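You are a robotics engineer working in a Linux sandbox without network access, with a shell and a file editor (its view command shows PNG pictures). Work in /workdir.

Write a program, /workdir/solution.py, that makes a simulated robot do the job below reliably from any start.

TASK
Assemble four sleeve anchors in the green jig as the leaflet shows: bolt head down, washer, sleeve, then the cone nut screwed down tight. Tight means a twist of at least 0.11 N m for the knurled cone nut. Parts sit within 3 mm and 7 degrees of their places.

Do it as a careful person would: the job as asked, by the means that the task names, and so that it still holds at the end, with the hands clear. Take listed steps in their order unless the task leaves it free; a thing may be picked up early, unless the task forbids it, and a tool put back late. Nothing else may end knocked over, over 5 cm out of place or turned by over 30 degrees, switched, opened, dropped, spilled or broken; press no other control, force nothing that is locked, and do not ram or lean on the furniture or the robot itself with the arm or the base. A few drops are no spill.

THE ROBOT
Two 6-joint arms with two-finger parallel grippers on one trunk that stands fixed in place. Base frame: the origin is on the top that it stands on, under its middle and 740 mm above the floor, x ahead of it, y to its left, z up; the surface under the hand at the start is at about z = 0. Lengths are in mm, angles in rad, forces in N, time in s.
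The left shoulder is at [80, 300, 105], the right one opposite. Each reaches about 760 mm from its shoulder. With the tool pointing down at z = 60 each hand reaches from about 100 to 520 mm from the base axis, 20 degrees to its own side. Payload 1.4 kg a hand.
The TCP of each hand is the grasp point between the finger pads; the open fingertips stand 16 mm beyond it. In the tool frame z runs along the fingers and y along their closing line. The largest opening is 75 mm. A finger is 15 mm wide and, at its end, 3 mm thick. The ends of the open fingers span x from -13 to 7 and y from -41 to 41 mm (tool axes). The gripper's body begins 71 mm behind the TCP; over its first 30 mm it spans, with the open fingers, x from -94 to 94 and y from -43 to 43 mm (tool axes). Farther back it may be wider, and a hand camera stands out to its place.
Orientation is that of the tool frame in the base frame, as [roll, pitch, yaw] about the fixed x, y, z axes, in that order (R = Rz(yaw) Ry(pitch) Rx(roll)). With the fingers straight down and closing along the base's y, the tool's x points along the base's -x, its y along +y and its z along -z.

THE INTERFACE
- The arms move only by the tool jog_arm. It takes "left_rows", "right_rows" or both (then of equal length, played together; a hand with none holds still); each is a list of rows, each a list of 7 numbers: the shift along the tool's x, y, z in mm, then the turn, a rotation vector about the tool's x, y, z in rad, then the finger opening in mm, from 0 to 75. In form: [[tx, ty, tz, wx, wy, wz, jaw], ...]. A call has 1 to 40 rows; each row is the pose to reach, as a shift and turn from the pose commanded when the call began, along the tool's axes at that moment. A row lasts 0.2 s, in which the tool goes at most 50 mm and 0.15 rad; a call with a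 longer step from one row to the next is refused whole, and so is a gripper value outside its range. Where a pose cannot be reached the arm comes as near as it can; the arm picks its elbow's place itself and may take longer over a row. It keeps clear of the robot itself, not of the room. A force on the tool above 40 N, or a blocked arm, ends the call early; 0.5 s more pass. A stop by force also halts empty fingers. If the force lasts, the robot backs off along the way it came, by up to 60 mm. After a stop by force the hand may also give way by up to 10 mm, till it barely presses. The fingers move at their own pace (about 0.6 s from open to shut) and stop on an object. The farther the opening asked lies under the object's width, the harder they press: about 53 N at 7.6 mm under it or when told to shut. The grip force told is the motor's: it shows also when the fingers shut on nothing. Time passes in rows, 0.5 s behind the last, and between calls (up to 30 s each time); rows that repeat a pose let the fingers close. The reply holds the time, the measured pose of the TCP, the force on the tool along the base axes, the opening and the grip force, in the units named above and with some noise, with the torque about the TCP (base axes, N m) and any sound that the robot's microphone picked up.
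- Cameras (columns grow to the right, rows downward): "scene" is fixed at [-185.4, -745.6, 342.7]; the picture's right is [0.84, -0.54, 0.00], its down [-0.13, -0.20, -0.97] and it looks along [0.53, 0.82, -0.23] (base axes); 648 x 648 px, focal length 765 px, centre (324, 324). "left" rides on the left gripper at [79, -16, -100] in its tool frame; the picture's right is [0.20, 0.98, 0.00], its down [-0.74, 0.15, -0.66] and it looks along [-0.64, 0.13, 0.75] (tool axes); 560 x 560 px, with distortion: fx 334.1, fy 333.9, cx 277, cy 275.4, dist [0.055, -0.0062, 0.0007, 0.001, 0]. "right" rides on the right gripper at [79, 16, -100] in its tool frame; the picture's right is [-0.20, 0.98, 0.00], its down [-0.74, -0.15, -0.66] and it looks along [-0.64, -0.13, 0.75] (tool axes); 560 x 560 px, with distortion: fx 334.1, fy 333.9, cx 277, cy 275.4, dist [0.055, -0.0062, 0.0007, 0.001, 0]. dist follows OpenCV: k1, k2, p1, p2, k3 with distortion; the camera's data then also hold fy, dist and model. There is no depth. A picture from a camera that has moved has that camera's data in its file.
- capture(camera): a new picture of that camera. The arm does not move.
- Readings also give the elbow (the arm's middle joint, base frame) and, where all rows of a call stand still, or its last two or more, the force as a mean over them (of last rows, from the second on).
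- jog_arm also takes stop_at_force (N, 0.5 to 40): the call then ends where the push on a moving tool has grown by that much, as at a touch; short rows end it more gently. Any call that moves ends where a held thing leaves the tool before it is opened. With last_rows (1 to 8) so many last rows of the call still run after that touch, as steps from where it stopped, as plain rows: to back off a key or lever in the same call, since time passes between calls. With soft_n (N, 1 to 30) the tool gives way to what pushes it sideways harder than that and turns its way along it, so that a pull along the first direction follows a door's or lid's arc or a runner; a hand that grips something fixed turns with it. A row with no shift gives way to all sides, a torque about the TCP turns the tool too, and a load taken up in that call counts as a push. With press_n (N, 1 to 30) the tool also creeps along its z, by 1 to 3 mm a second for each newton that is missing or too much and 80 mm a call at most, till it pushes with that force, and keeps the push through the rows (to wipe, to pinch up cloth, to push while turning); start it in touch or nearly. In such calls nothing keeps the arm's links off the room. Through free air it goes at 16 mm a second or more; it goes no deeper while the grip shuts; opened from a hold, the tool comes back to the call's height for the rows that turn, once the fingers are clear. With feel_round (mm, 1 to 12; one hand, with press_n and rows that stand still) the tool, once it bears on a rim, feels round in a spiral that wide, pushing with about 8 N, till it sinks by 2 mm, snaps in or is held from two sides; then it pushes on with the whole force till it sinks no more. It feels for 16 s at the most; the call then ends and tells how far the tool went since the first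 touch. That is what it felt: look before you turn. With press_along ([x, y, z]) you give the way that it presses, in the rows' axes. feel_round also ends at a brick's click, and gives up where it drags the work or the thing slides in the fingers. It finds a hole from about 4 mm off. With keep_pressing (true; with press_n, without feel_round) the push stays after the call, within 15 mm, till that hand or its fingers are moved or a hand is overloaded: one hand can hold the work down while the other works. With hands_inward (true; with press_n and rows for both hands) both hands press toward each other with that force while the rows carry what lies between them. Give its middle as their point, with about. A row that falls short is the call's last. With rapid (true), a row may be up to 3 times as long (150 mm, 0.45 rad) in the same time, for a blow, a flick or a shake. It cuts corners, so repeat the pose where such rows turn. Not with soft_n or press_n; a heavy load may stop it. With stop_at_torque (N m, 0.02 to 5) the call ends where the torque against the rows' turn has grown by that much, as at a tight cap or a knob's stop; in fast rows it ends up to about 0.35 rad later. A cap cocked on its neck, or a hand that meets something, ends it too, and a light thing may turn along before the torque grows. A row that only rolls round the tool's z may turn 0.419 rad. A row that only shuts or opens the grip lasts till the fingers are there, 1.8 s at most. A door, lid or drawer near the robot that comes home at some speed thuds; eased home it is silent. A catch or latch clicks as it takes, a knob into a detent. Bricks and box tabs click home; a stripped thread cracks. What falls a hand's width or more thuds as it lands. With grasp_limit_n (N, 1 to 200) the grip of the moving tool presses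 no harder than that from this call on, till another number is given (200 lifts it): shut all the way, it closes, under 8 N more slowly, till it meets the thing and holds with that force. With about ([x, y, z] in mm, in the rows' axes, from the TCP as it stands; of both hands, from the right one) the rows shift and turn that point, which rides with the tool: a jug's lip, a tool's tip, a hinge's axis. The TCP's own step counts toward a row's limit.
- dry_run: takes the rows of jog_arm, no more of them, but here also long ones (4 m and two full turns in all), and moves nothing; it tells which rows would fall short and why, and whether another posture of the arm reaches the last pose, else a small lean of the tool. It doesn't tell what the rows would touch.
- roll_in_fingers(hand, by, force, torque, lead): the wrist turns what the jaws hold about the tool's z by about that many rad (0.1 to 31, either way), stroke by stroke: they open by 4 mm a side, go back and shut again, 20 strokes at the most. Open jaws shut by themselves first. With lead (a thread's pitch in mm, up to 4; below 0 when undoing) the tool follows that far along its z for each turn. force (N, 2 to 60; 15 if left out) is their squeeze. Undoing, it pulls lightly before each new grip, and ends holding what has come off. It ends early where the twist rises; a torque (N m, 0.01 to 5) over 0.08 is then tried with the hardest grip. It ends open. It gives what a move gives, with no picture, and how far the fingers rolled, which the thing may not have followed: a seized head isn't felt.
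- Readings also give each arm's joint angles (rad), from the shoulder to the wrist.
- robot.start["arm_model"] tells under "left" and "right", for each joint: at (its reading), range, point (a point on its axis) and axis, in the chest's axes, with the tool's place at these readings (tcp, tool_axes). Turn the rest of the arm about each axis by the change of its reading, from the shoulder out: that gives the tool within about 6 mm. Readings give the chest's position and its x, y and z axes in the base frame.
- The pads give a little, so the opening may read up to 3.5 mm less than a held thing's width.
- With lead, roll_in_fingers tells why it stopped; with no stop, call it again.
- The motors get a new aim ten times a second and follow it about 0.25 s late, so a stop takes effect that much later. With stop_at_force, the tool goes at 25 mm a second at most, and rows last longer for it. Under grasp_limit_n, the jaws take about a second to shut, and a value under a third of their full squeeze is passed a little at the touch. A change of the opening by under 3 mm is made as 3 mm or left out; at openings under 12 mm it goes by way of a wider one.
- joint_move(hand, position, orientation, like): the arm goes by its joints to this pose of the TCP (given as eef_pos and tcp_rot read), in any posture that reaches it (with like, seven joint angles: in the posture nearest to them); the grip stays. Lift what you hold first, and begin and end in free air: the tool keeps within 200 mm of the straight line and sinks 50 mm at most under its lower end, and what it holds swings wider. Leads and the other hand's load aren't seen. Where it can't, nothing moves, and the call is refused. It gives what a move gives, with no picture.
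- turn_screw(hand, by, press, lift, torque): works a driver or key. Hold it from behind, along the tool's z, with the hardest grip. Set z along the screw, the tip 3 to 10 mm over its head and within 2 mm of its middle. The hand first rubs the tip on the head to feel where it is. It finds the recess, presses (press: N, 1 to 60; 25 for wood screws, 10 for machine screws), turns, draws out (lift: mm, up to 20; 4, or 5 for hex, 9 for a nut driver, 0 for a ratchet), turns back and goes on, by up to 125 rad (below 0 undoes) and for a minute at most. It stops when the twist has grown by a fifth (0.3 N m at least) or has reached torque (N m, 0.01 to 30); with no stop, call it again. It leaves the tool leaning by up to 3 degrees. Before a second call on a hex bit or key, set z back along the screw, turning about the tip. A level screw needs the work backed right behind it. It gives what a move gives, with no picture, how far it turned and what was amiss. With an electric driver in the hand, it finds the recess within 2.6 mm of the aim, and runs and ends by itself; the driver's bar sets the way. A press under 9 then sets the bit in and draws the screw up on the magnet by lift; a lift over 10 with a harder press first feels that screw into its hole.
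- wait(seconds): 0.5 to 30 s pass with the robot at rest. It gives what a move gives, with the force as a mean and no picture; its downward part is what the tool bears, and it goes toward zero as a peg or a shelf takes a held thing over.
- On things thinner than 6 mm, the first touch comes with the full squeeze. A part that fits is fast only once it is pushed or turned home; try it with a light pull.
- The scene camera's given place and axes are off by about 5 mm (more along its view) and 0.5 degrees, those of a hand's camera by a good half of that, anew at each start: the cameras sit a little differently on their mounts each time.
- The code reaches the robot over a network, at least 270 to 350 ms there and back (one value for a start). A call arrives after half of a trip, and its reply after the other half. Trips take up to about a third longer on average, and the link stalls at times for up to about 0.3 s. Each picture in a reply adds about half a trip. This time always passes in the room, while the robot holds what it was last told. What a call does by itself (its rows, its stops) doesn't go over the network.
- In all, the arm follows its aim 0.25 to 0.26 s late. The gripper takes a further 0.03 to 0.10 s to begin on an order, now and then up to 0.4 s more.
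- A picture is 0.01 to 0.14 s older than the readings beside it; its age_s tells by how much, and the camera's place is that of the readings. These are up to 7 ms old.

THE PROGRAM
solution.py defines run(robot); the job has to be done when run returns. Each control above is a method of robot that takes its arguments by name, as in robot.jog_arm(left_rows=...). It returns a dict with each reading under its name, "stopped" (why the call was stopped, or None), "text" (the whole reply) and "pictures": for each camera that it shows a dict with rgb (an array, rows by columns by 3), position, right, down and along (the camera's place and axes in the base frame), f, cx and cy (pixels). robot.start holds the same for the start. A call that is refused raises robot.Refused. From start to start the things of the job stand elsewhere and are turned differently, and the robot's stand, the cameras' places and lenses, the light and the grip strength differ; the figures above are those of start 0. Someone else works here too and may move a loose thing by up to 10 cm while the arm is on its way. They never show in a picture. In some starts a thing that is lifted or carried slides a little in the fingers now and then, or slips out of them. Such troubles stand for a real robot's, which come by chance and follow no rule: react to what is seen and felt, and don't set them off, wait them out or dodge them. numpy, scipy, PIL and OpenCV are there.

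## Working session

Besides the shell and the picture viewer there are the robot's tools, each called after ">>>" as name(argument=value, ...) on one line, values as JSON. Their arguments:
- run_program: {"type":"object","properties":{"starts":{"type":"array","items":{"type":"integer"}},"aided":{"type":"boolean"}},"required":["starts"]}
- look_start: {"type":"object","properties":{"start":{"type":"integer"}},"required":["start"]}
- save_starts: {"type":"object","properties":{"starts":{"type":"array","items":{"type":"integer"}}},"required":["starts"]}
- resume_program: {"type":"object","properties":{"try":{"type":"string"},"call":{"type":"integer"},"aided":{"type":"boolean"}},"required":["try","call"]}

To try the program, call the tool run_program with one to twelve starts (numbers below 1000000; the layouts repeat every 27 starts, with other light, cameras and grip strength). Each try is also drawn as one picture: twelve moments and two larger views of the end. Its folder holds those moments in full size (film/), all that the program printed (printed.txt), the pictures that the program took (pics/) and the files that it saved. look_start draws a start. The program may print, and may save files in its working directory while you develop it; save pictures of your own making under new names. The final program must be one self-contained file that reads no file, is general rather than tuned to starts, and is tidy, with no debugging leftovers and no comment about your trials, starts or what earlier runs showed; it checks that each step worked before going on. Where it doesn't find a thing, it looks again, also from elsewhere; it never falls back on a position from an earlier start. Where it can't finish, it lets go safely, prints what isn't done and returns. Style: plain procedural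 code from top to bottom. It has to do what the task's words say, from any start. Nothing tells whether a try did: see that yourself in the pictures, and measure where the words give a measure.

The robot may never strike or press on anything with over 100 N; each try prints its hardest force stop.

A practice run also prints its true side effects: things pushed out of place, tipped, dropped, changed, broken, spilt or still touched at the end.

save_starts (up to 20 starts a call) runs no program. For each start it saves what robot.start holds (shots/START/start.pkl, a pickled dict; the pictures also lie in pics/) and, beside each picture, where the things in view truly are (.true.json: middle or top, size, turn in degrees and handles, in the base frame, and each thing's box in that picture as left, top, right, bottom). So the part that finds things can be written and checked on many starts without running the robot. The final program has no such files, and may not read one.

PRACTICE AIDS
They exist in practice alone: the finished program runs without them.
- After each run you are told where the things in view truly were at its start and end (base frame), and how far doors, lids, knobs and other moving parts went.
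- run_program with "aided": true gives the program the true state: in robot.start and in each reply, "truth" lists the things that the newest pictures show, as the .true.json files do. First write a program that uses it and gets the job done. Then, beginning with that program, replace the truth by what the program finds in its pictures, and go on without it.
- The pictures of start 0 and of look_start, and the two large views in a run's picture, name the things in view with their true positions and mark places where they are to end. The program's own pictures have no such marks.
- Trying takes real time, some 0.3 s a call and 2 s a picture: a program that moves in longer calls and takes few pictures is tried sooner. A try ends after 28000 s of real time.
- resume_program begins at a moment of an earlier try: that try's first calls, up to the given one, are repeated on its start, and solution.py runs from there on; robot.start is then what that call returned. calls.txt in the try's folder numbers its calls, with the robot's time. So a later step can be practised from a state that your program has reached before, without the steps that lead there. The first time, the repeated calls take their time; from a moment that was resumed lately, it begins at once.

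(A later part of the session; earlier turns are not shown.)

```bash
cd /workdir && cat src/p5_handle.py
```

```text
# ---------------------------------------------------------------- handling

GRIP_FORCE, HARDEST = 25.0, 200.0
LEAD = 1.75 / (2 * np.pi)       # mm for each rad that the nut turns
TWISTS = (0.2, 0.2, 0.17, 0.14)  # N m to tighten with; less is asked only if the fingers slip before they reach it


def set_jaw(hand, jaw, force=GRIP_FORCE):
    return play(hand, [aimed(hand)], jaw, free=False, grasp_limit_n=force)


def miss_at(hand, T, point):
    """How far a point that rides with the tool is from where the pose T would have it."""
    return spot(true_pose(hand), point) - spot(T, point)


def settle(hand, T, point, within, rise=10.0):
    """Come down to the pose T, anew if need be, till a point that rides with the tool is within so many mm."""
    for attempt in range(5):
        here = true_pose(hand, aimed(hand))
        over = raised(T, max(min(here[2, 3] - T[2, 3], 25), rise))
        path = np.vstack([straight(hand, here, over, 4)[0], straight(hand, over, T, 8)[0]])
        play(hand, paced(hand, path, 7.0))
        miss = miss_at(hand, T, point)
        say("settle", attempt, miss)
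        if np.hypot(*miss[:2]) < within * (1 + 0.25 * attempt) and abs(miss[2]) < 1.6 + 0.2 * attempt:
            return
    if np.linalg.norm(miss) > 4:
        raise Trouble("the hand does not come to its place")


def rise_clear(hand, height, jaw=None):
    """Lift the tool straight up till its TCP is at a height, or as near to that as the arm can."""
    here = true_pose(hand, aimed(hand))
    rises = np.arange(max(height - here[2, 3], 0), 0, -8.0)
    rises = rises[motor_angles(hand, raised(here, rises))[1] > 0.01] if len(rises) else rises
    if len(rises):
        glide(hand, raised(here, rises[0]), 12.0, jaw)


def come_near(hand, T, jaw=None):
    """On the way to a low pose, stop where the hand is still above all things, and look. Gives the view, or None."""
    make_way(hand)
    balls = tool_balls(hand, jaw or arms[hand]["opening"], load_of(hand))
    way, lowest = unit(Z - T[:3, 2]), (apply(T, balls[:, :3])[:, 2] - balls[:, 3]).min()
    poses = shifted(T, np.outer([1, 0.8, 0.6, 0.4], way) * (TALLEST - lowest) / way[2])
    clear = feasible(hand, poses, balls, obstacles(hand), 0.01)[1]
    if lowest > TALLEST - 15 or clear.max() < 3:
        return None
    travel(hand, poses[np.argmax(clear >= 3)], jaw)
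    return look(hand)


def check_part(view, part, shift, least):
    """Fit a resting part to a picture and note its pose. It is forgotten if it isn't where it should show."""
    kind = part["kind"]
    pose, good, shown = fit_every_way([view], kind, part["pose"], shift, part)
    say("check", kind, view["fixtures"], view["missed"], gap(part["pose"], pose)[:3], round(good, 2), round(shown, 2))
    if shown > 0.5 and good < least:
        forget(part)
        world["mistaken"].append(middle(kind, part["pose"]))
        raise Trouble("the %s is not where it was" % kind)
    if good > 0.5:
        flipped, part["pose"] = pose[:3, 2] @ part["pose"][:3, 2] < 0, pose
        if flipped:
            raise Trouble("the nut points the other way")


def check_grip(hand, view, shift, pitch):
    """See how the held part lies in the fingers. Gives how far its lower end is from where it was thought."""
    part = arms[hand]["held"]
    grip, good = fit_grip(view, part, shift, pitch)
    if good < 0.62:
        grip, good = max((grip, good), fit_grip(view, part, 4.0, 10 * DEG), key=lambda fit: fit[1])
    change, part["grip"] = gap(part["grip"], grip), grip if good > 0.45 else part["grip"]
    for turn in (20 * DEG, -20 * DEG) if part["kind"] == "bolt" else ():
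        turned, better = fit_grip(view, part, shift, pitch, turn)
        if better > good + 0.04:
            say("head turned", round(good, 2), round(better, 2))
            grip, good = turned, better
    say("grip", change[:3], change[3:] / DEG, round(good, 2), "open", arms[hand]["opening"])
    if good < 0.45:
        raise Trouble("the %s does not show well in the fingers" % part["kind"])
    part["grip"] = grip
    return np.linalg.norm(change[:3])


def take(plan):
    """Look at a part from above, pick it up and see how it lies in the fingers."""
    hand, part, jaw = plan["hand"], plan["part"], plan["jaw"]
    kind, arm, part["pose"] = part["kind"], arms[hand], plan["pose"]
    say("TAKE", hand, kind, middle(kind, part["pose"]).round(), "pitch", round(np.arctan2(-plan["grip"][0, 2], -plan["grip"][2, 2]) / DEG), "rating", round(plan["rating"], 2), "relay" if plan["rests"] else "")

    def tool_pose():
        return along_axis(kind, middle(kind, part["pose"]), part["pose"][:3, 2], plan["pose"][:3, 0]) @ inv(plan["grip"])

    view = come_near(hand, raised(tool_pose(), LIFT), jaw + 14)
    if view is not None:
        check_part(view, part, 3.0, 0.4)
    travel(hand, raised(tool_pose(), LIFT), jaw + 14)
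    check_part(look(hand), part, 2.0, 0.5)
    T, arm["jaw"] = tool_pose(), jaw
    settle(hand, T, [0, 0, 8], 1.3)
    if kind == "washer" and spot(plan["grip"], BITE[kind] * Z)[2] > 15:
        glide(hand, raised(T, -3.0), 3.0, free=False)
    grip = inv(true_pose(hand)) @ part["pose"]
    set_jaw(hand, 0)
    say("shut", arm["opening"], miss_at(hand, T, [0, 0, 8]), arm["force"])
    if not -4 < arm["opening"] - width_in(kind, grip) < 1.5:
        raise Trouble("the fingers missed the %s" % kind)
    bite = local_points(plan["grip"], 10 * Z)[2]
    part.update(pose=None, grip=shifted(grip, -Y * spot(grip, bite * Z)[1]))
    arm["held"] = part
    if plan["slide"].any():
        glide(hand, shifted(T, plan["slide"] + 2 * Z), 6.0, free=False)
    glide(hand, shifted(T, plan["slide"] + LIFT * Z), 8.0, free=False)
    check_grip(hand, look(hand), 1.0, 3 * DEG)


def put_down(hand, rests):
    """Set the held part on the table at the best of some resting places, and see that it stays there."""
    part = arms[hand]["held"]
    kind = part["kind"]
    goals, ratings = rate_puts(hand, part, part["grip"], rests)
    if ratings.max() < -3:
        raise Trouble("there is no place for the %s" % kind)
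    goal = goals[(ratings + world["random"].normal(size=len(ratings)) * 0.08 * world["troubles"]).argmax()]
    say("PUT", hand, kind, middle(kind, goal).round(), rests["tilt"], round(ratings.max(), 2))

    def tool_pose():
        return goal @ inv(resting_grip(kind, part["grip"], rests["tilt"]))

    make_way(hand)
    travel(hand, raised(tool_pose(), LIFT))
    check_grip(hand, look(hand), 0.7, 2 * DEG)
    T, point = tool_pose(), part["grip"][:3, 3]
    glide(hand, raised(T, -2.5), 5.0, free=False)
    miss = miss_at(hand, T, point)
    say("put", miss, arms[hand]["force"])
    if miss[2] > 5:
        raise Trouble("the %s does not reach the table" % kind)
    if miss[2] > -1.5:
        glide(hand, raised(T, miss[2] - 0.5), 3.0, free=False)
    part.update(pose=shifted(goal, miss_at(hand, T, point) * [1, 1, 0]), rested=part["rested"] + [rests["tilt"]])
    arms[hand]["held"] = None
    set_jaw(hand, jaw_for(kind, part["grip"]))
    glide(hand, raised(T, LIFT), 8.0)
    check_part(look(hand), part, 2.0, 0.5)


def check_jig(view):
    if view is not None and "jig" not in view["fixtures"]:
        raise Trouble("the jig does not show where it was")


def bolt_offset(view, socket):
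    """How far the tip of the bolt in a socket stands aside from the socket's axis."""
    bolt = stack_of(socket).get("bolt")
    if bolt is None:
        return np.zeros(3)
    pose, good, shown = fit_part([view], "bolt", bolt["pose"], 0.3, bolt, 0.9 * DEG)
    offset = (spot(pose, LENGTH["bolt"] * Z) - socket_pose(socket, 0)[:3, 3]) * [1, 1, 0]
    say("bolt under", offset, round(good, 2), round(shown, 2))
    return offset * (good > 0.55 and np.linalg.norm(offset) > 0.6)


def turn_about(hand, axis, grip, angles, heights, pace=0.13, **options):
    """Turn the tool about an upright axis, from one angle and height of the gripped part to another."""
    angles, heights = np.linspace(*angles, 40), np.linspace(*heights, 40)
    path = motor_angles(hand, holding(raised(axis, heights), angles, grip))[0]
    return play(hand, paced(hand, np.vstack([aimed(hand), path]), 10.0, pace), free=False, **options)


def seat(hand, socket):
    """Put the held part into a socket or over the bolt in it, and see that it sits."""
    arm, part = arms[hand], arms[hand]["held"]
    kind, entry = part["kind"], ENTRY[part["kind"]]
    ratings = rate_seats(hand, part, socket, part["grip"]) + world["random"].normal(size=36) * 0.08 * world["troubles"]
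    ratings -= 0.1 * effort(hand, motor_angles(hand, holding(socket_pose(socket, entry), ROUND, part["grip"]))[0])
    every = 6 if kind == "bolt" else 1
    if ratings[::every].max() < -1:
        raise Trouble("the socket is out of reach")
    angle, offset = ROUND[::every][ratings[::every].argmax()], np.zeros(3)
    say("SEAT", hand, kind, socket, round(ratings[::every].max(), 2))

    def tool_at(height):
        return holding(shifted(socket_pose(socket, height), offset), angle, part["grip"])

    hover = entry + HOVERS[int(motor_angles(hand, tool_at(entry + HOVERS[0]))[1] < 0.03)]
    view = come_near(hand, tool_at(hover))
    if view is not None and "jig" in view["missed"]:
        check_jig(view)
    travel(hand, tool_at(hover))
    inside = max(entry - 6, LET_GO[kind])
    for _ in range(3):
        view = look(hand)
        check_jig(view)
        check_grip(hand, view, 0.6, 1.5 * DEG)
        offset = bolt_offset(view, socket)
        settle(hand, tool_at(entry + 4), part["grip"][:3, 3], 0.8)
        glide(hand, tool_at(inside), 3.5, free=False)
        check_grip(hand, look(hand), 1.0, 1.5 * DEG)
        end = local_points(socket_pose(socket, 0), spot(true_pose(hand), part["grip"][:3, 3]))
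        say("inside", end - [0, 0, inside], arm["force"])
        if end[2] < entry - (0.6 if kind == "nut" else 3) and np.hypot(*end[:2]) < 3.5:
            break
        glide(hand, tool_at(hover), 8.0, free=False)
    else:
        raise Trouble("the %s does not go in" % kind)
    if kind == "nut":
        fit = np.roll(rate_round(hand, part, socket, part["grip"], [0]) > 0.6, -round(angle / ROUND[1]))[::-1]
        turn = ROUND[max(np.argmin(np.r_[fit[:12], False]), 3)]
        turn_about(hand, shifted(socket_pose(socket, 0), offset), part["grip"], (angle, angle - turn), (inside, inside), 0.08)
        say("first turn", round(turn, 2))
        height = end[2] - turn * LEAD
    else:
        offset, height = np.zeros(3), SEAT[kind]
        glide(hand, tool_at(LET_GO[kind]), 9.0, free=False)
        say("down", miss_at(hand, tool_at(LET_GO[kind]), part["grip"][:3, 3]), arm["force"])
        if miss_at(hand, tool_at(LET_GO[kind]), part["grip"][:3, 3])[2] > 5:
            raise Trouble("the %s sticks on its way down" % kind)
    part.update(pose=socket_pose(socket, height), socket=socket)
    arm["held"] = None
    set_jaw(hand, jaw_for(kind, part["grip"], 9))
    rise_clear(hand, TALLEST + 32)
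    if not sits([look(hand)], part):
        raise Trouble("the %s does not show in its place" % kind)


def sits(views, part):
    """Whether pictures show a part in its place in the jig. A nut may be anywhere on the thread; its height is noted."""
    kind, axis = part["kind"], socket_pose(part["socket"], 0)
    pose, good, shown = fit_part(views, kind, part["pose"], 0.8, part, 1.5 * DEG, 1.5)
    place = local_points(axis, middle(kind, pose)) - [0, 0, SEAT[kind] + LENGTH[kind] / 2]
    lean = np.arccos(min(pose[2, 2], 1))
    say("sits", kind, place, round(lean / DEG, 1), round(good, 2), round(shown, 2))
    if good < 0.5 or np.hypot(*place[:2]) > 2.5 or lean > 5 * DEG or not -2 < place[2] < (12 if kind == "nut" else 2):
        return False
    part["pose"] = socket_pose(part["socket"], SEAT[kind] + place[2] * (kind == "nut"))
    return True


def screw_down(socket):
    """Run a nut down, stroke by stroke, and tighten it till two strokes in a row stop at the twist asked for."""
    hand, grip, first, last = plan_strokes(socket)
    nut, jaw = stack_of(socket)["nut"], jaw_for("nut", grip)
    say("SCREW", hand, socket, round(first - last, 2))

    def tool_at(rise):
        return holding(raised(nut["pose"], rise), first, grip)

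    make_way(hand)
    travel(hand, tool_at(18), jaw + 6)
    arms[hand]["jaw"], stops, slips, stalls = jaw, 0, 0, 0
    while slips < len(TWISTS) and stalls < 4:
        before, view = nut["pose"][2, 3], look(hand)
        if not sits([view], nut):
            raise Trouble("the nut does not show on its bolt")
        height, axis, miss = nut["pose"][2, 3], socket_pose(socket, 0), miss_at(hand, tool_at(0), 7 * Z)
        if np.hypot(*miss[:2]) > 1.8 or abs(miss[2]) > 2.5:
            settle(hand, tool_at(0), 7 * Z, 1.3, 5.0)
        left = max(height - SEAT["nut"], 0)
        down, hard = left < 0.45, left < 0.45 or stalls > 1
        set_jaw(hand, 0, HARDEST if hard else GRIP_FORCE)
        if not -4 < arms[hand]["opening"] - 2 * RADIUS["nut"] < 1.5:
            raise Trouble("the fingers missed the nut")
        twist = TWISTS[slips] + np.clip(-arms[hand]["torque"][2], 0, 0.05) if hard else 0.11
        sink = min(left, (first - last) * LEAD)
        reply = turn_about(hand, axis, grip, (first, last), (height - 0.7, height - 0.7 - sink), 0.06 if down else 0.13, stop_at_torque=twist)
        held = inv(axis) @ true_pose(hand) @ grip
        now = first - (first - np.arctan2(held[1, 0], held[0, 0]) + 0.5) % (2 * np.pi) + 0.5
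        bound = "torque grew" in (reply["stopped"] or "")
        say("stroke", round(height, 2), "turned", round(first - now, 2), "hard" if hard else "", "BOUND" if bound else "", miss, held[:3, 3], arms[hand]["force"], arms[hand]["torque"])
        set_jaw(hand, jaw)
        nut["pose"] = socket_pose(socket, max(height - (first - now) * LEAD, SEAT["nut"]))
        down = nut["pose"][2, 3] < SEAT["nut"] + 0.8
        stops = stops + 1 if hard and bound and down and (stops == 0 or first - now < 1.2) else int(hard and bound and down)
        slips += hard and not bound and left < 0.45 and first - last > left / LEAD + 1.5
        stalls += not down and (bound or height > before + 0.7)
        if stops == 2:
            nut["twist"] = TWISTS[slips]
            rise_clear(hand, TALLEST + 32)
            return
        turn_about(hand, axis, grip, (now, first), (height - sink, nut["pose"][2, 3]))
    raise Trouble("the nut does not come tight")
```

```bash
cd /workdir && cat src/p3_motion.py
```

```text
# ---------------------------------------------------------------- clearance
# The arm and its load are balls (x, y, z, radius). All else is blocks with rounded upright corners.

def balls_along(a, b, count):
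    return np.linspace(a, b, count)


def finger_balls():
    """The tips are made a little thin: their place is known best, so they may come nearer to things."""
    levels = np.array([13.6, 10, 6, 1, -5, -12, -20, -29, -39, -50])
    radius = np.interp(-levels, [-14, 12, 40, 55], [1.7, 3.9, 9.6, 12.5])
    back = np.interp(-levels, [-15, 12, 38, 50], [-6.8, -28, -52, -78]) + radius
    rows = [balls_along([6.5 - r, r, z, r], [x, r, z, r], 5) for z, r, x in zip(levels, radius, back)]
    balls = np.vstack(rows + [[[-82, 8, -61, 9], [-82, 20, -61, 9]]])
    balls[balls[:, 2] > 0, 3] -= 1.5
    return balls


FINGER_BALLS = finger_balls()
BODY_BALLS = np.vstack([np.c_[grid([-82, -60, -38, -16, -3], [-31, -10, 10, 31]), np.tile([-74, 13], (20, 1))],
                        [[-44, 0, -105, 33], [-44, 0, -140, 33], [-78, 0, -100, 21]]])
PART_BALLS = {
    "bolt": np.vstack([balls_along([0, 0, 8, 6], [0, 0, 74.5, 6], 10), np.c_[polygon(7, 4, 6), np.full(6, 4)]]),
    "washer": np.c_[polygon(13, 2, 14), np.full(14, 2)],
    "sleeve": np.vstack([balls_along([0, 0, 9, 9], [0, 0, 49, 9], 6)] + [np.c_[polygon(6, z, 6), np.full(6, 3)] for z in (3, 55)]),
    "nut": np.vstack([np.c_[polygon(4.4, 3, 6), np.full(6, 3)], np.c_[polygon(5.4, 16, 6), np.full(6, 4)], [[0, 0, 10, 9.3]]])}


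def tool_balls(hand, opening, load=None):
    """The gripper and its camera, and a load (kind, pose in the tool's frame)."""
    finger, camera = FINGER_BALLS + [0, opening / 2, 0, 0], CAMERA_MOUNT[hand][:3, 3]
    balls = [finger, finger * [1, -1, 1, 1], BODY_BALLS, balls_along([-5, camera[1] / 3, -125, 8], [*camera, 8], 6),
             [[*(camera + [2, 0, -3]), 18], [*(camera * [1, 1.2, 1.1]), 19]]]
    if load is not None:
        balls.append(np.c_[apply(load[1], PART_BALLS[load[0]][:, :3]), PART_BALLS[load[0]][:, 3]])
    return np.vstack(balls)


def link_balls(hand, q):
    """The wrist with the motor that stands out from it, the forearm, which is cranked, and the elbow."""
    _, points, axes = chain(hand, q)
    elbow, wrist, centre = points[..., 2, :], points[..., 3, :], points[..., 4, :]
    crank = elbow + 58 * unit(np.cross(wrist - elbow, axes[..., 2, :]))
    centres = [centre, centre - 66 * SIDE[hand] * axes[..., 4, :], wrist, elbow]
    centres += [wrist + (crank - wrist) * share for share in (0.22, 0.48, 0.74, 1)]
    return np.stack(centres, -2), np.array([48, 44, 48, 55, 40, 40, 40, 45.0])


def block(pose, half, corner=0.0, owner=None):
    half = np.array(half, float)
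    return dict(back=inv(pose), middle=pose[:3, 3], half=half, corner=corner, owner=owner, extent=np.abs(pose[:3, :3]) @ half)


def column(pose, radius, low, high, owner=None):
    return block(pose @ frame(p=[0, 0, (low + high) / 2]), [radius, radius, (high - low) / 2], radius, owner)


MAST = [column(np.eye(4), 50, 0, 55), column(np.eye(4), 32, 55, 112), column(frame(spin(Y, -0.33), 87 * Z), 20, 0, 700)]


def part_blocks(part, pose):
    spans = {"bolt": [(6.2, 0, 80.5), (11, 0, 8)], "washer": [(15, 0, 4)], "sleeve": [(9, 0, 58)], "nut": [(9.4, 0, 20)]}
    return [column(pose, *span, owner=part) for span in spans[part["kind"]]]


def things(pegs=True):
    """The fixtures and the parts that are not held."""
    pieces = {"jig": [(0, 0, 105, 35, 20, 0)] + [(x, 0, 18, 18, 28, 18) for x in SOCKETS],
              "rack": [(0, 0, 115, 60, 12, 0), (0, 32, 110, 20, 28, 0)] + [(x, -32, 5, 5, 24, 5) for x in PEGS * pegs],
              "board": [(0, 0, 115, 60, 12, 0)] + [(x, y, 5, 5, top, 5) for x in PEGS * pegs for y, top in ((32, 31), (-32, 18))]}
    blocks = [block(fixture_pose(name) @ frame(p=[x, y, top / 2]), [a, b, top / 2], corner, name)
              for name in sorted(world["found"]) for x, y, a, b, top, corner in pieces[name]]
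    return blocks + [box for part in world["parts"] if part["pose"] is not None for box in part_blocks(part, part["pose"])]


def leaflet_block():
    """The leaflet's stand; till it has been found, all that lies far ahead."""
    if world["leaflet"] is None:
        return block(frame(p=[885, 0, 0]), [500, 2000, 2000])
    return block(world["leaflet"] @ frame(spin(Y, LEAN)) @ frame(p=[96, 0, 130]), [100, 218, 160])


def obstacles(hand):
    """All that the arm has to keep clear of. Till the table has been looked over, it keeps high."""
    other = HANDS[hand == "left"]
    blocks = [block(frame(p=[0, 0, -500]), [2000, 2000, 500 + world["ceiling"]], owner="table"), *MAST,
              column(frame(p=arms[other]["foot"] * [1, 1, 0]), 58, 0, 160), column(frame(p=arms[other]["foot"]), 75, 55, 330)]
    blocks += [block(frame(p=arm["foot"] * [1, 1, 0]), [42, 102, 5]) for arm in arms.values()]
    blocks += [leaflet_block(), block(true_pose(other) @ frame(p=[0, 0, -75]), [100, 70, 95], 40, other)]
    blocks += [block(frame(p=centre), [radius] * 3, radius, other) for centre, radius in zip(*link_balls(other, arms[other]["q"]))]
    return blocks + things()


def block_distance(box, points):
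    local = np.abs(points @ box["back"][:3, :3].T + box["back"][:3, 3]) - box["half"]
    flat = local[..., :2] + box["corner"]
    side = np.linalg.norm(np.maximum(flat, 0), axis=-1) + np.minimum(flat.max(-1), 0) - box["corner"]
    return np.hypot(np.maximum(side, 0), np.maximum(local[..., 2], 0)) + np.minimum(np.maximum(side, local[..., 2]), 0)


def own_clearance(hand, q, far):
    """How far the gripper is from the robot itself. The robot reckons with wide open fingers and with its readings."""
    poses, points, _ = chain(hand, q)
    foot, balls, out = arms[hand]["foot"], tool_balls(hand, 75), np.full(len(q), far)
    places = spot(poses, [-20, 0, -60])
    near = (np.linalg.norm(places - foot, axis=1) < 215 + far) | (np.hypot(*places.T[:2]) < 180 + far)
    if near.any():
        tool, shoulder, upper = apply(poses[near], balls[:, :3]), points[near, 1:2], points[near, 2:3] - points[near, 1:2]
        share = np.clip(((tool - shoulder) * upper).sum(-1) / (upper ** 2).sum(-1), 0, 1)
        room = [np.linalg.norm(tool - shoulder - share[..., None] * upper, axis=-1) - np.interp(share, [0, 0.3], [48, 36])]
        room += [block_distance(box, tool) for box in MAST + [block(frame(p=foot * [1, 1, 0]), [40, 103, 57])]]
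        out[near] = np.minimum((np.min(room, 0) - balls[:, 3]).min(1) - 3, far)
    return out


def clearances(hand, q, balls, blocks, far=25.0, high=25.0):
    """For each posture (rows) the clearance from each block, and last from the robot itself.

    They are counted up to far, and up to high for the first block, which as a rule is the table.
    """
    out = np.tile(np.r_[high, np.full(len(blocks), far)], (len(q), 1))
    for centres, radii in ((apply(true_pose(hand, q), balls[:, :3]), balls[:, 3]), link_balls(hand, q)):
        least, most = (centres - radii[:, None]).min(1), (centres + radii[:, None]).max(1)
        for k, box in enumerate(blocks):
            extent = box["extent"] + (far if k else high)
            near = np.flatnonzero(((least < box["middle"] + extent) & (most > box["middle"] - extent)).all(1))
            if len(near):
                out[near, k] = np.minimum(out[near, k], (block_distance(box, centres[near]) - radii).min(1))
    out[:, -1] = own_clearance(hand, q, far)
    return out


def load_of(hand):
    part = arms[hand]["held"]
    return None if part is None else (part["kind"], part["grip"])


def width_in(kind, grip):
    """How wide a part is between the fingers, which hold it across or else by its ends."""
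    return LENGTH[kind] if abs(grip[1, 2]) > 0.7 else 2 * RADIUS[kind]


def has_slipped(hand):
    return arms[hand]["held"] is not None and arms[hand]["opening"] < width_in(*load_of(hand)) - 6


# ---------------------------------------------------------------- moving

class Trouble(Exception):
    """A step could not be done as planned."""


def play(hand, q, jaw=None, free=True, **options):
    """Take the arm through the postures q, one to a row. With free, the tool is known to touch nothing."""
    arm, reply = arms[hand], None
    arm["jaw"] = arm["jaw"] if jaw is None else float(np.clip(jaw, 0, 75))
    for first in range(0, len(q), 40):
        poses = chain(hand, np.array(q[first:first + 40]))[0]
        steps = inv(arm["aim"]) @ poses
        rows = np.c_[steps[:, :3, 3], rotvec(steps[:, :3, :3]), np.full(len(steps), arm["jaw"])]
        reply = note_reading(world["robot"].jog_arm(**{hand + "_rows": rows.tolist()}, **options))
        miss = gap(poses[-1], arm["read"])
        if "out of reach" in reply["text"]:
            reply = dict(reply, stopped=reply["stopped"] or "out of reach")
        if reply["stopped"] or free and (np.abs(miss[:3]).max() > 14 or np.abs(miss[3:]).max() > 5 * DEG):
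            arm["aim"] = arm["read"]
            break
        arm["aim"] = nudged(poses[-1], miss * 0.25 * free, poses[-1][:3, 3])
    if has_slipped(hand):
        raise Trouble("the %s has left the fingers" % arm["held"]["kind"])
    return reply


def aimed(hand):
    return ideal_angles(hand, arms[hand]["aim"])[0]


def paced(hand, path, step, turn=0.11):
    """Postures along a path of postures, one to a row, starting and ending gently."""
    poses = chain(hand, path)[0]
    moves = gap(poses[:-1], poses[1:])
    rows = np.maximum(np.linalg.norm(moves[:, :3], axis=1) / step, np.linalg.norm(moves[:, 3:], axis=1) / turn)
    rows = np.r_[0, np.cumsum(np.maximum(rows, np.abs(np.diff(path, axis=0)).max(1) / 0.14) + 1e-9)]
    count = int(rows[-1] + 1.9) if rows[-1] > 1 else 1
    speed = np.minimum(1, np.minimum(np.arange(count) + 1.2, count - np.arange(count)) / 2)
    along = np.cumsum(speed) / speed.sum() * rows[-1]
    return np.stack([np.interp(along, rows, joint) for joint in path.T], 1)


def straight(hand, A, B, count=12):
    """The postures, and the room that the joints have left, along a straight way of the tool."""
    way = gap(A, B)
    return motor_angles(hand, nudged(A, np.linspace(0, 1, count)[:, None] * way, A[:3, 3]))


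def glide(hand, T, step=12.0, jaw=None, free=True, **options):
    """Move the tool in a straight line to the true pose T."""
    path, room = straight(hand, true_pose(hand, aimed(hand)), T)
    if room[-1] < -0.02:
        raise Trouble("a pose is out of reach")
    limits = arms[hand]["range"]
    return play(hand, paced(hand, np.clip(path, limits[:, 0], limits[:, 1]), step), jaw, free, **options)


def way_through(corners, count=36):
    """A smooth path from the first to the last of four postures, drawn toward the middle two."""
    t = np.linspace(0, 1, count)[:, None]
    weights = np.hstack([(1 - t) ** 3, 3 * t * (1 - t) ** 2, 3 * t * t * (1 - t), t ** 3])
    return weights @ corners


def find_way(hand, goal, opening, height):
    """A clear path of postures to the goal, or None. Near its ends it may be as close to things as they are."""
    start, limits, blocks = aimed(hand), arms[hand]["range"], obstacles(hand)
    balls = tool_balls(hand, opening, load_of(hand))
    margin, taper = np.r_[max(height - world["ceiling"], 14), np.full(len(blocks), 14.0)], np.r_[0.3, np.full(len(blocks), 0.2)]
    ends = clearances(hand, np.array([start, goal]), balls, blocks, 15.0, margin[0] + 2)
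    raise_tool, rng = np.array([0, -0.3, -0.05, 0.15, 0, 0]), world["random"]
    for scatter, count in ((0, 1), (0.05, 14), (0.15, 24), (0.3, 30), (0.5, 30)):
        shares = np.array([1, 2]) / 3 if count == 1 else np.sort(rng.uniform(-0.1, 1.1, (count, 2)))
        inner = start + shares.reshape(count, 2, 1) * (goal - start) + rng.normal(size=(count, 2, 6)) * scatter * [0.6, 0.6, 1, 1, 0.7, 1]
        inner += rng.uniform(0, 1, (count, 2, 1)) * raise_tool * (count > 1) * (1 + 3 * scatter)
        inner = np.clip(inner, limits[:, 0] + 0.03, limits[:, 1] - 0.03)
        paths = way_through(np.concatenate([np.tile(start, (count, 1, 1)), inner, np.tile(goal, (count, 1, 1))], 1))
        places = chain(hand, paths)[0][..., :3, 3]
        strides = np.linalg.norm(np.diff(places, axis=1), axis=-1) + 60 * np.abs(np.diff(paths, axis=1)).max(-1)
        for k in np.argsort(strides.sum(1)):
            done = np.r_[0, np.cumsum(strides[k])]
            along = np.linspace(0, done[-1], int(done[-1] / 7) + 3)
            path = np.stack([np.interp(along, done, joint) for joint in paths[k].T], 1)
            need = np.minimum(ends[0] + taper * along[:, None], ends[1] + taper * along[::-1, None]) - 1.5
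            need = np.minimum(need, np.where(ends[0] < 0, ends[0] - 2, margin))
            clear = clearances(hand, path, balls, blocks, 15.0, margin[0] + 2)
            if (clear >= need).all() and ideal_angles(hand, chain(hand, path)[0])[1].min() > 4:
                return path
    return None


def travel(hand, T, jaw=None):
    """Take the tool to the true pose T by a clear way."""
    arm = arms[hand]
    arm["fix"] = np.eye(4)
    goal, room = motor_angles(hand, T)
    ways = (find_way(hand, goal, max(arm["opening"], jaw or 0), height) for height in (62.0, 14.0) if room > -0.01)
    path = next((way for way in ways if way is not None), None)
    stopped = "there is no clear way" if path is None else play(hand, paced(hand, path, 30.0), jaw)["stopped"]
    if stopped or np.linalg.norm(true_pose(hand)[:3, 3] - T[:3, 3]) > 16:
        arm["shunned"].append(T)
        raise Trouble("the arm did not get there: %s" % (stopped or "it fell short"))


def feasible(hand, poses, balls, blocks, margin):
    """The postures for many poses of the tool, and the least clearance of each; below 0 where out of reach."""
    q, room = motor_angles(hand, poses)
    clear, reach = np.full(len(q), -1.0), room > margin
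    if reach.any():
        clear[reach] = clearances(hand, q[reach], balls, blocks).min(1)
    return q, clear, room


def effort(hand, q):
    return np.abs((q - arms[hand]["q"]) * [1.5, 1, 1, 1, 1, 0.7]).max(-1)


def view_poses(hand, target, distance, heading=None):
    """Tool poses that show the target, the best first. heading is the way that the camera should face."""
    rng, count = world["random"], 700
    lean = rng.normal(size=(count, 3)) * [0.3, 0.3, 0]
    R = rot(lean) @ spin(Z, rng.uniform(-np.pi, np.pi, count)) @ spin(Y, np.pi)
    mount = camera_mount(hand, arm_error(hand))
    ray = R @ mount[:3, :3] @ unit(np.array([0, -0.45, 1]))
    poses = frame(R, target - ray * distance * rng.uniform(0.85, 1.15, (count, 1)) - R @ mount[:3, 3])
    q, clear, _ = feasible(hand, poses, tool_balls(hand, 75, load_of(hand)), obstacles(hand), 0.04)
    cost = 0.3 * effort(hand, q) + 1.2 * np.arccos(-ray[:, 2])
    if heading is not None:
        cost += 0.6 * np.abs(wrap(np.arctan2(-R[:, 1, 0], -R[:, 0, 0]) - heading))
    return [poses[k] for k in np.argsort(cost) if clear[k] > 16]


def look(hand, search=False):
    """Take a picture with a hand's camera, and find the camera's place from it."""
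    arm = arms[hand]
    view = make_view(hand, world["robot"].capture(camera=hand)["pictures"][hand])
    if not arm["mounted"] and arm["opening"] > 70:
        arm["mounted"] = calibrate_mount(view)
    loosen(0.04)
    locate(view, search)
    return view


def park(hand):
    """Have an arm stand high at its own side."""
    for swing in (-0.75, -0.5, -1.0):
        if not arms[hand]["parked"]:
            try:
                travel(hand, chain(hand, np.array([swing, -0.05, 1.0, 1.45, np.pi / 2, 0]))[0], None if arms[hand]["held"] else 75)
                arms[hand]["parked"] = True
            except Trouble:
                continue


def make_way(hand):
    park(HANDS[hand == "left"])
    arms[hand]["parked"] = False


def look_at(target, distance, heading=None, hands=HANDS):
    """Go where a camera shows a place on the table, and search its picture. Gives the view in a list, if there is one."""
    target = np.r_[target[:2], 10.0]
    for hand in sorted(hands, key=lambda hand: np.linalg.norm(arms[hand]["foot"] - target) - 150 * bool(arms[hand]["held"])):
        make_way(hand)
        for T in view_poses(hand, target, distance, heading)[:3]:
            try:
                travel(hand, T, None if arms[hand]["held"] else 75)
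            except Trouble:
                continue
            return [look(hand, True)]
    return []
```

```bash
cd /workdir && cat src/p4_plan.py
```

```text
# ---------------------------------------------------------------- choosing grips and poses
# A grip is a part's pose in the tool's frame. Ratings run from about 0.5 to 2; what can't be done has NEVER.

BITE = {"bolt": 66.0, "washer": 2.0, "sleeve": 45.0, "nut": 13.0}       # where on its axis a part is held
ENTRY = {"bolt": RIM, "washer": BOLT_TIP, "sleeve": BOLT_TIP, "nut": BOLT_TIP}
LET_GO = {"bolt": SEAT["bolt"] + 1, "washer": SEAT["washer"] + 14, "sleeve": SEAT["sleeve"] + 1.5, "nut": BOLT_TIP - 3}
HOVERS, LIFT = (20.0, 10.0), 38.0                                       # how high to stop over the jig, and over a part
NEVER = -9.0
ROUND = np.arange(0, 360, 10) * DEG

STRAIGHT = (0, 8, -8, 16, -16, 24, -24)                                 # pitches of grips, in degrees
# For a part that is set down at a tilt: the lean that the tool keeps to, and how far the part may fall for that.
FALLS = {("nut", 0): (36, 17), ("nut", 90): (28, 20), ("washer", 0): (0, 45)}


def pitches_to_stand(tilt):
    """The pitches of grips that share the turn between taking a part and standing it up, the best first."""
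    if tilt < 20:
        return STRAIGHT + (32, 40, 48)
    return [min(0.62 * tilt + more, 68) * sign for more in (0, -5, 5, -11, 12) for sign in (1, -1)]


def pitches_to_lay(tilt):
    return [((tilt + 90) / 2 + more) * sign for more in ((0, -14, 14, 30) if tilt < 135 else (7, 0, 14, 21, -7)) for sign in (1, -1)]


def grip_for(kind, pitch, depth, lower=0.0):
    """With a pitch above 0, the tool has its camera's side down when the part is upright."""
    return frame(spin(Y, np.pi + pitch * DEG), [0, 0, depth]) @ frame(p=[0, 0, lower - BITE[kind]])


def grips_for(kind, tilt, pitches):
    """Grips at some pitches, each with a malus.

    A part that doesn't stand is held where it is well off the table. A standing sleeve may be held low,
    for a socket that the arm can't get high above.
    """
    straight_on = abs(pitches[0]) < 30
    depths = (10.0, 12.5, 15.2) if kind == "washer" else (7.0, 10.5, 12.5) if straight_on else (10.5, 12.0, 13.0)
    lower = 30.0 if kind == "bolt" and tilt > 50 else 3.0 if kind == "nut" and tilt > 135 else 0.0
    choices = [(depth, lower, 0.06 * (depth - depths[0])) for depth in depths] + [(7.0, 22.0, 0.37)] * (kind == "sleeve" and straight_on)
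    return [(grip_for(kind, pitch, depth, lower), malus + 0.012 * abs(abs(pitch) - abs(pitches[0])))
            for pitch in pitches for depth, lower, malus in choices]


def spare_grips(kind, tilt):
    """Grips for a part that the usual ones can't take: at any pitch, anywhere along it, or by its ends."""
    pitches = {sign * (tilt + more) % 360 for more in (0, -20, 20, -40, 40) for sign in (1, -1)}
    bites = np.linspace(6, LENGTH[kind] - 6, 5) if tilt == 90 and LENGTH[kind] > 30 else [LENGTH[kind] * (0.8 - tilt / 400)]
    grips = [grip_for(kind, pitch, depth, BITE[kind] - bite) for pitch in sorted(pitches) for bite in bites for depth in (11.5, 14.5)]
    if tilt == 90 and kind in ("sleeve", "nut"):
        grips += [frame(spin(X, sign * np.pi / 2), [0, sign * LENGTH[kind] / 2, depth]) for sign in (1, -1) for depth in (10.0, 12.5)]
    return [(grip, 0.0) for grip in grips]


def resting_grip(kind, grip, tilt):
    """The grip to reckon with when a part is set down at a tilt. Short parts fall the last bit, so the tool leans less."""
    pitch, (lean, fall) = np.arctan2(-grip[0, 2], -grip[2, 2]), FALLS.get((kind, tilt), (0, 0))
    short = np.sign(pitch) * np.clip(abs(pitch) - (tilt + lean) * DEG, 0, fall * DEG)
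    down, balls = spin(Y, pitch - short - np.sign(pitch) * tilt * DEG)[:, 2], PART_BALLS[kind]
    centres = apply(grip, balls[:, :3])
    return nudged(grip, np.r_[0, 0, 0, -short * Y], centres[(centres @ down + balls[:, 3]).argmax()])


def jaw_for(kind, grip, play=12.0):
    return width_in(kind, grip) + play


def raised(T, by):
    return shifted(T, np.multiply.outer(by, Z))


def holding(pose, angles, grip):
    """The tool's poses that hold a part at a pose, turned about the part's axis."""
    return pose @ frame(spin(Z, angles)) @ inv(grip)


def turns_about(pose, grip):
    """The angles by which a grip may be turned about a part: any if it stands, else those that keep the jaws level."""
    if abs(pose[2, 2]) > 0.7:
        return ROUND
    angles, leans = np.arange(0, 360, 1) * DEG, [0, -15, 15, 30, -30, -45, 45] if abs(grip[1, 2]) > 0.7 else [0, -8, 8]
    return angles[holding(pose, angles, grip)[:, 2, 2].argmin()] + np.array(leans) * DEG


def rate_poses(hand, poses, stages, blocks):
    """Rate poses of the tool. Each stage is a shift from the pose, an opening and a load.

    The more often a step has gone wrong, the less clearance is asked. Poses that the arm didn't get to are shunned.
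    """
    flat, daring = poses.reshape(-1, 4, 4), min(world["troubles"], 4) * 0.6
    postures, rooms = zip(*[motor_angles(hand, shifted(flat, shift)) for shift, _, _ in stages])
    room, table, things = np.min(rooms, 0), np.full(len(flat), 25.0), np.full(len(flat), 25.0)
    fit = room > 0.035
    for q, (_, opening, load) in zip(postures, stages):
        if fit.any():
            clear = clearances(hand, q[fit], tool_balls(hand, opening, load), blocks, 13.0)
            table[fit], things[fit] = np.minimum(table[fit], clear[:, 0]), np.minimum(things[fit], clear[:, 1:].min(1))
            fit &= (table > 3.2 - daring / 2) & (things > 2.0 - daring)
    rating = np.minimum(things, 12) / 8 + np.minimum(room, 0.16) * 3 - np.maximum(6 - table, 0) * 0.1
    for T in arms[hand]["shunned"]:
        apart = gap(T, flat)
        rating -= 0.5 * ((np.hypot(*apart.T[:2]) < 70) & (np.linalg.norm(apart[:, 3:], axis=1) < 0.45))
    return np.where(fit, rating, NEVER).reshape(poses.shape[:-2])


def blocks_but(hand, parts):
    """The obstacles without some parts, and without the other arm, which makes way."""
    return [box for box in obstacles(hand) if box["owner"] not in HANDS and not any(box["owner"] is part for part in parts)]


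def rate_rests(hand, kind, poses, grip, jaw, blocks, every=1, slide=0.0):
    """Rate taking up or setting down a part at poses that differ in place and yaw. Gives angles and ratings."""
    angles = turns_about(poses[0], grip)[::every]
    tools = holding(poses[:, None], angles, grip)
    stages = [(rise * Z, jaw, None) for rise in (0, 12, 25)] + [(slide + LIFT * Z, jaw, (kind, grip))]
    return angles, rate_poses(hand, tools, stages, blocks) - 0.03 * np.abs(tools[..., 2, 1]) / DEG


def rate_round(hand, part, socket, grip, rises, load=None):
    """Rate the tool at each angle of ROUND about a socket, at some heights above where it lets a part go."""
    kind, stack = part["kind"], [below for below in stack_of(socket).values() if below is not part]
    tools, jaw = holding(socket_pose(socket, LET_GO[kind]), ROUND, grip), jaw_for(kind, grip, 9)
    ratings = rate_poses(hand, tools, [(rise * Z, jaw, load) for rise in rises], blocks_but(hand, [part] + stack))
    if stack and ratings.max() > 0 and load is None:
        own = [box for below in stack for box in part_blocks(below, below["pose"])]
        ratings[feasible(hand, tools, tool_balls(hand, jaw + 4), own, 0.0)[1] < 2] = NEVER
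    return ratings


def rate_seats(hand, part, socket, grip):
    """Rate seating a part at each angle of ROUND. The camera has to see enough of the jig, and a nut needs room to turn."""
    kind, top = part["kind"], ENTRY[part["kind"]] - LET_GO[part["kind"]]
    ratings = rate_round(hand, part, socket, grip, np.linspace(0, top, int(top / 20) + 2))
    if ratings.max() < 0:
        return ratings
    ratings = np.min([np.roll(ratings, k) for k in range(4 if kind == "nut" else 1)], 0)
    high, low = (rate_round(hand, part, socket, grip, [top + hover], (kind, grip)) for hover in HOVERS)
    cameras = holding(socket_pose(socket, ENTRY[kind] + HOVERS[0]), ROUND, grip) @ CAMERA_MOUNT[hand]
    seen = apply(inv(cameras), apply(fixture_pose("jig"), grid(np.linspace(-100, 100, 9), [-33, 0, 33], [22])))
    across, down = np.moveaxis(seen[..., :2] / np.maximum(seen[..., 2:], 1), -1, 0)
    share = ((np.abs(across) < 0.8) & (down > -0.8) & (down < 0)).mean(-1)
    return np.where(share > 0.25, np.minimum(ratings, np.maximum(high, low - 0.3)) - 1.5 * np.maximum(0.7 - share, 0), NEVER)


def way_out(kind, pose):
    """How far to draw a part along its length before it is lifted: not at all, unless it lies under the leaflet."""
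    slides, balls = np.outer([0, 15, -15, 30, -30, 45, -45], pose[:3, 2] * [1, 1, 0]), PART_BALLS[kind]
    clear = (block_distance(leaflet_block(), apply(pose, balls[:, :3]) + slides[:, None]) - balls[:, 3]).min(1)
    return slides[np.argmax(clear > 0) * (clear[0] < -8)]


def ways_to_take(part, grips):
    """The ways to take a part with one of some grips, the best first. Where it is crowded, it may be held off centre."""
    kind, pose, ways = part["kind"], part["pose"], []
    sunk = middle(kind, laid_flat(kind, pose))[2] - middle(kind, pose)[2]
    pose = raised(pose, sunk * (0 < sunk < 4))
    poses = [pose, turned_over(kind, pose)] if kind == "sleeve" and tilt_of(pose) > 70 else [pose]
    blocks, slide = {hand: blocks_but(hand, [part]) for hand in HANDS}, way_out(kind, pose)
    for aside in (0.0, 3.0, -3.0):
        for hand, pose, (grip, malus) in product(HANDS, poses, grips):
            grip = shifted(grip, aside * X)
            for jaw, tight in ((jaw_for(kind, grip), 0.0), (jaw_for(kind, grip, 6.5), 0.35)):
                angles, (ratings,) = rate_rests(hand, kind, pose[None], grip, jaw, blocks[hand], 1, slide)
                if ratings.max() > -1:
                    ratings += world["random"].normal(size=len(angles)) * 0.08 * world["troubles"] - malus - tight - abs(aside) / 15
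                    ways.append(dict(part=part, pose=pose, hand=hand, grip=grip, jaw=jaw, slide=slide, angles=angles, ratings=ratings))
                if ratings.max() > 1.2 - malus:
                    break
        if any(way["ratings"].max() > 0.9 for way in ways):
            break
    return sorted(ways, key=lambda way: -way["ratings"].max())


def chosen(way, ratings, rests=None):
    """A way at the best of its angles. rests are the places to set the part down at, if it is not to be seated."""
    k = (ratings + 0.2 * way["ratings"]).argmax()
    return dict(way, grip=way["grip"] @ frame(spin(Z, -way["angles"][k])), rating=ratings[k], rests=rests)


def plan_seating(part, socket):
    """The best way to take a standing part straight into a socket, or None."""
    best = None
    for way in ways_to_take(part, grips_for(part["kind"], 0, STRAIGHT)):
        if best is None or way["ratings"].max() > best["rating"]:
            seats = rate_seats(way["hand"], part, socket, way["grip"])
            seats = np.tile(seats.reshape(6, 6).max(0), 6) if part["kind"] == "bolt" else seats.max()
            plan = chosen(way, np.minimum(way["ratings"], seats + min(way["ratings"].max() - 1.9, 0) / 3))
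            if plan["rating"] > (-0.5 if best is None else best["rating"]):
                best = plan
    return best


def free_spots(part, socket):
    """Bare places on the table where a part can rest for a while, each with a malus."""
    points = np.pad(TABLE, ((0, 0), (0, 1)), constant_values=10.0)
    room = np.min([block_distance(box, points) for box in blocks_but("left", [part])[1:]], 0)
    origin = socket_pose(socket, 0) if part["pose"] is None else part["pose"]
    way = sum(np.linalg.norm(TABLE - pose[:2, 3], axis=1) for pose in (origin, socket_pose(socket, 0)))
    malus = 0.001 * (way - way.min()) + 0.012 * np.maximum(55 - room, 0) + 0.9 * ~world["bare"]
    spots = []
    for k in np.argsort(malus):
        if room[k] > 24 and len(spots) < 60 and all(np.linalg.norm(TABLE[k] - TABLE[j]) > 25 for j in spots):
            spots.append(k)
    return TABLE[spots], malus[spots]


def rests_for(part, socket, tilt):
    """Poses on the table for a part at a tilt of 0, 90 or 180, each rated by how well it can go on from there."""
    kind, yaws = part["kind"], np.arange(0, 360, 30 if tilt == 90 else 360) * DEG
    spots, malus = free_spots(part, socket)
    rest = {0: np.eye(4), 90: lying_pose(kind), 180: turned_over(kind, np.eye(4))}[tilt]
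    poses = flat_pose(*np.repeat(spots, len(yaws), 0).T, np.tile(yaws, len(spots))) @ rest
    if tilt == 0:
        grips = [grip_for(kind, pitch, 15.2 if kind == "washer" else 7.0, 22.0 * (kind == "sleeve")) for pitch in (0, 8, 16)]
    else:
        pitches = pitches_to_stand(tilt) if tilt == 90 else pitches_to_lay(tilt)
        grips = [grip for grip, _ in grips_for(kind, tilt, pitches[:2])[1::3]]
    onward = np.full(len(poses), -2.0)
    for hand, grip in product(HANDS, grips):
        limit = rate_seats(hand, part, socket, grip).max() if tilt == 0 else 2.0
        if limit > 0:
            ratings = rate_rests(hand, kind, poses, grip, jaw_for(kind, grip), blocks_but(hand, [part]), 3)[1]
            onward = np.maximum(onward, np.minimum(ratings.max(1), limit))
    return dict(poses=poses, ratings=onward - np.repeat(malus, len(yaws)), tilt=tilt)


def rate_puts(hand, part, grip, rests):
    """For each resting place the best pose of the tool to set a part down at, and its rating."""
    kind = part["kind"]
    grip = resting_grip(kind, grip, rests["tilt"])
    angles, ratings = rate_rests(hand, kind, rests["poses"], grip, jaw_for(kind, grip), blocks_but(hand, [part]), 2)
    best = ratings.max(1)
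    return rests["poses"] @ frame(spin(Z, angles[ratings.argmax(1)])), np.where(best > 0, (best + rests["ratings"]) / 2, NEVER)


def plan_relay(part, socket, grips, tilt):
    """The best way to take a part and set it down at a tilt where it is easier to go on from, or None."""
    ways, best, tried = ways_to_take(part, grips), None, 0
    rests = rests_for(part, socket, tilt) if ways else None
    for way in ways:
        if best is None or way["ratings"].max() > best["rating"] and tried < 6:
            put = rate_puts(way["hand"], part, way["grip"], rests)[1].max()
            plan, tried = chosen(way, np.minimum(way["ratings"], put + min(way["ratings"].max() - 1.9, 0) / 3), rests), tried + 1
            if plan["rating"] > (-1.2 if best is None else best["rating"]):
                best = plan
    return best


def plan_move(loose, socket):
    """The next move that brings one of some loose parts nearer to a socket: the first good one, the best, or None."""
    loose = sorted(loose, key=lambda part: (tilt_of(part["pose"]) > 20, np.linalg.norm(part["pose"][:3, 3] - socket_pose(socket, 0)[:3, 3])))
    plans = []
    for stage in range(4):
        for part in loose:
            kind, tilt, plan = part["kind"], tilt_of(part["pose"]), None
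            if stage == 0 and tilt < 45:
                plan = plan_seating(part, socket)
            elif stage == 1 and tilt < 125:
                plan = plan_relay(part, socket, grips_for(kind, tilt, pitches_to_stand(tilt)), 0)
            elif stage == 2 and tilt > 45 and kind != "washer":
                plan = plan_relay(part, socket, grips_for(kind, tilt, pitches_to_lay(tilt)), 90)
            elif stage == 3:
                tilt = 90 * round(tilt / 90)
                plan = plan_relay(part, socket, spare_grips(kind, tilt), tilt * (kind != "washer"))
            if plan is not None:
                repeats = part["rested"].count(plan["rests"]["tilt"]) if stage else 0
                plans.append((plan["rating"] - 0.45 * stage - 0.8 * repeats, plan))
            if plans and max(merit for merit, _ in plans) > 1.05 - 0.35 * stage:
                return max(plans, key=lambda pair: pair[0])[1]
    return max(plans, key=lambda pair: pair[0])[1] if plans else None


def plan_strokes(socket):
    """The hand that can turn farthest round a socket, its grip, and the angles at which its strokes begin and end."""
    angles, strokes = np.arange(0, -720, -5) * DEG, []
    for hand, pitch in product(HANDS, (0, -8, 8)):
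        grip = grip_for("nut", pitch, 7.0)
        tools = holding(socket_pose(socket, SEAT["nut"] - 1), angles, grip)
        stages = [(rise * Z, jaw_for("nut", grip), None) for rise in (0, 12)]
        fit = rate_poses(hand, tools, stages, blocks_but(hand, stack_of(socket).values())) > 0.9
        for first, end in np.flatnonzero(np.diff(np.r_[False, fit, False])).reshape(-1, 2):
            strokes.append(((end - first) * (0.6 if pitch else 1), hand, pitch, angles[first], angles[end - 1]))
    if not strokes or max(strokes)[0] < 6:
        raise Trouble("no hand can turn the nut")
    _, hand, pitch, first, last = max(strokes)
    return hand, grip_for("nut", pitch, 7.0), first, last
```

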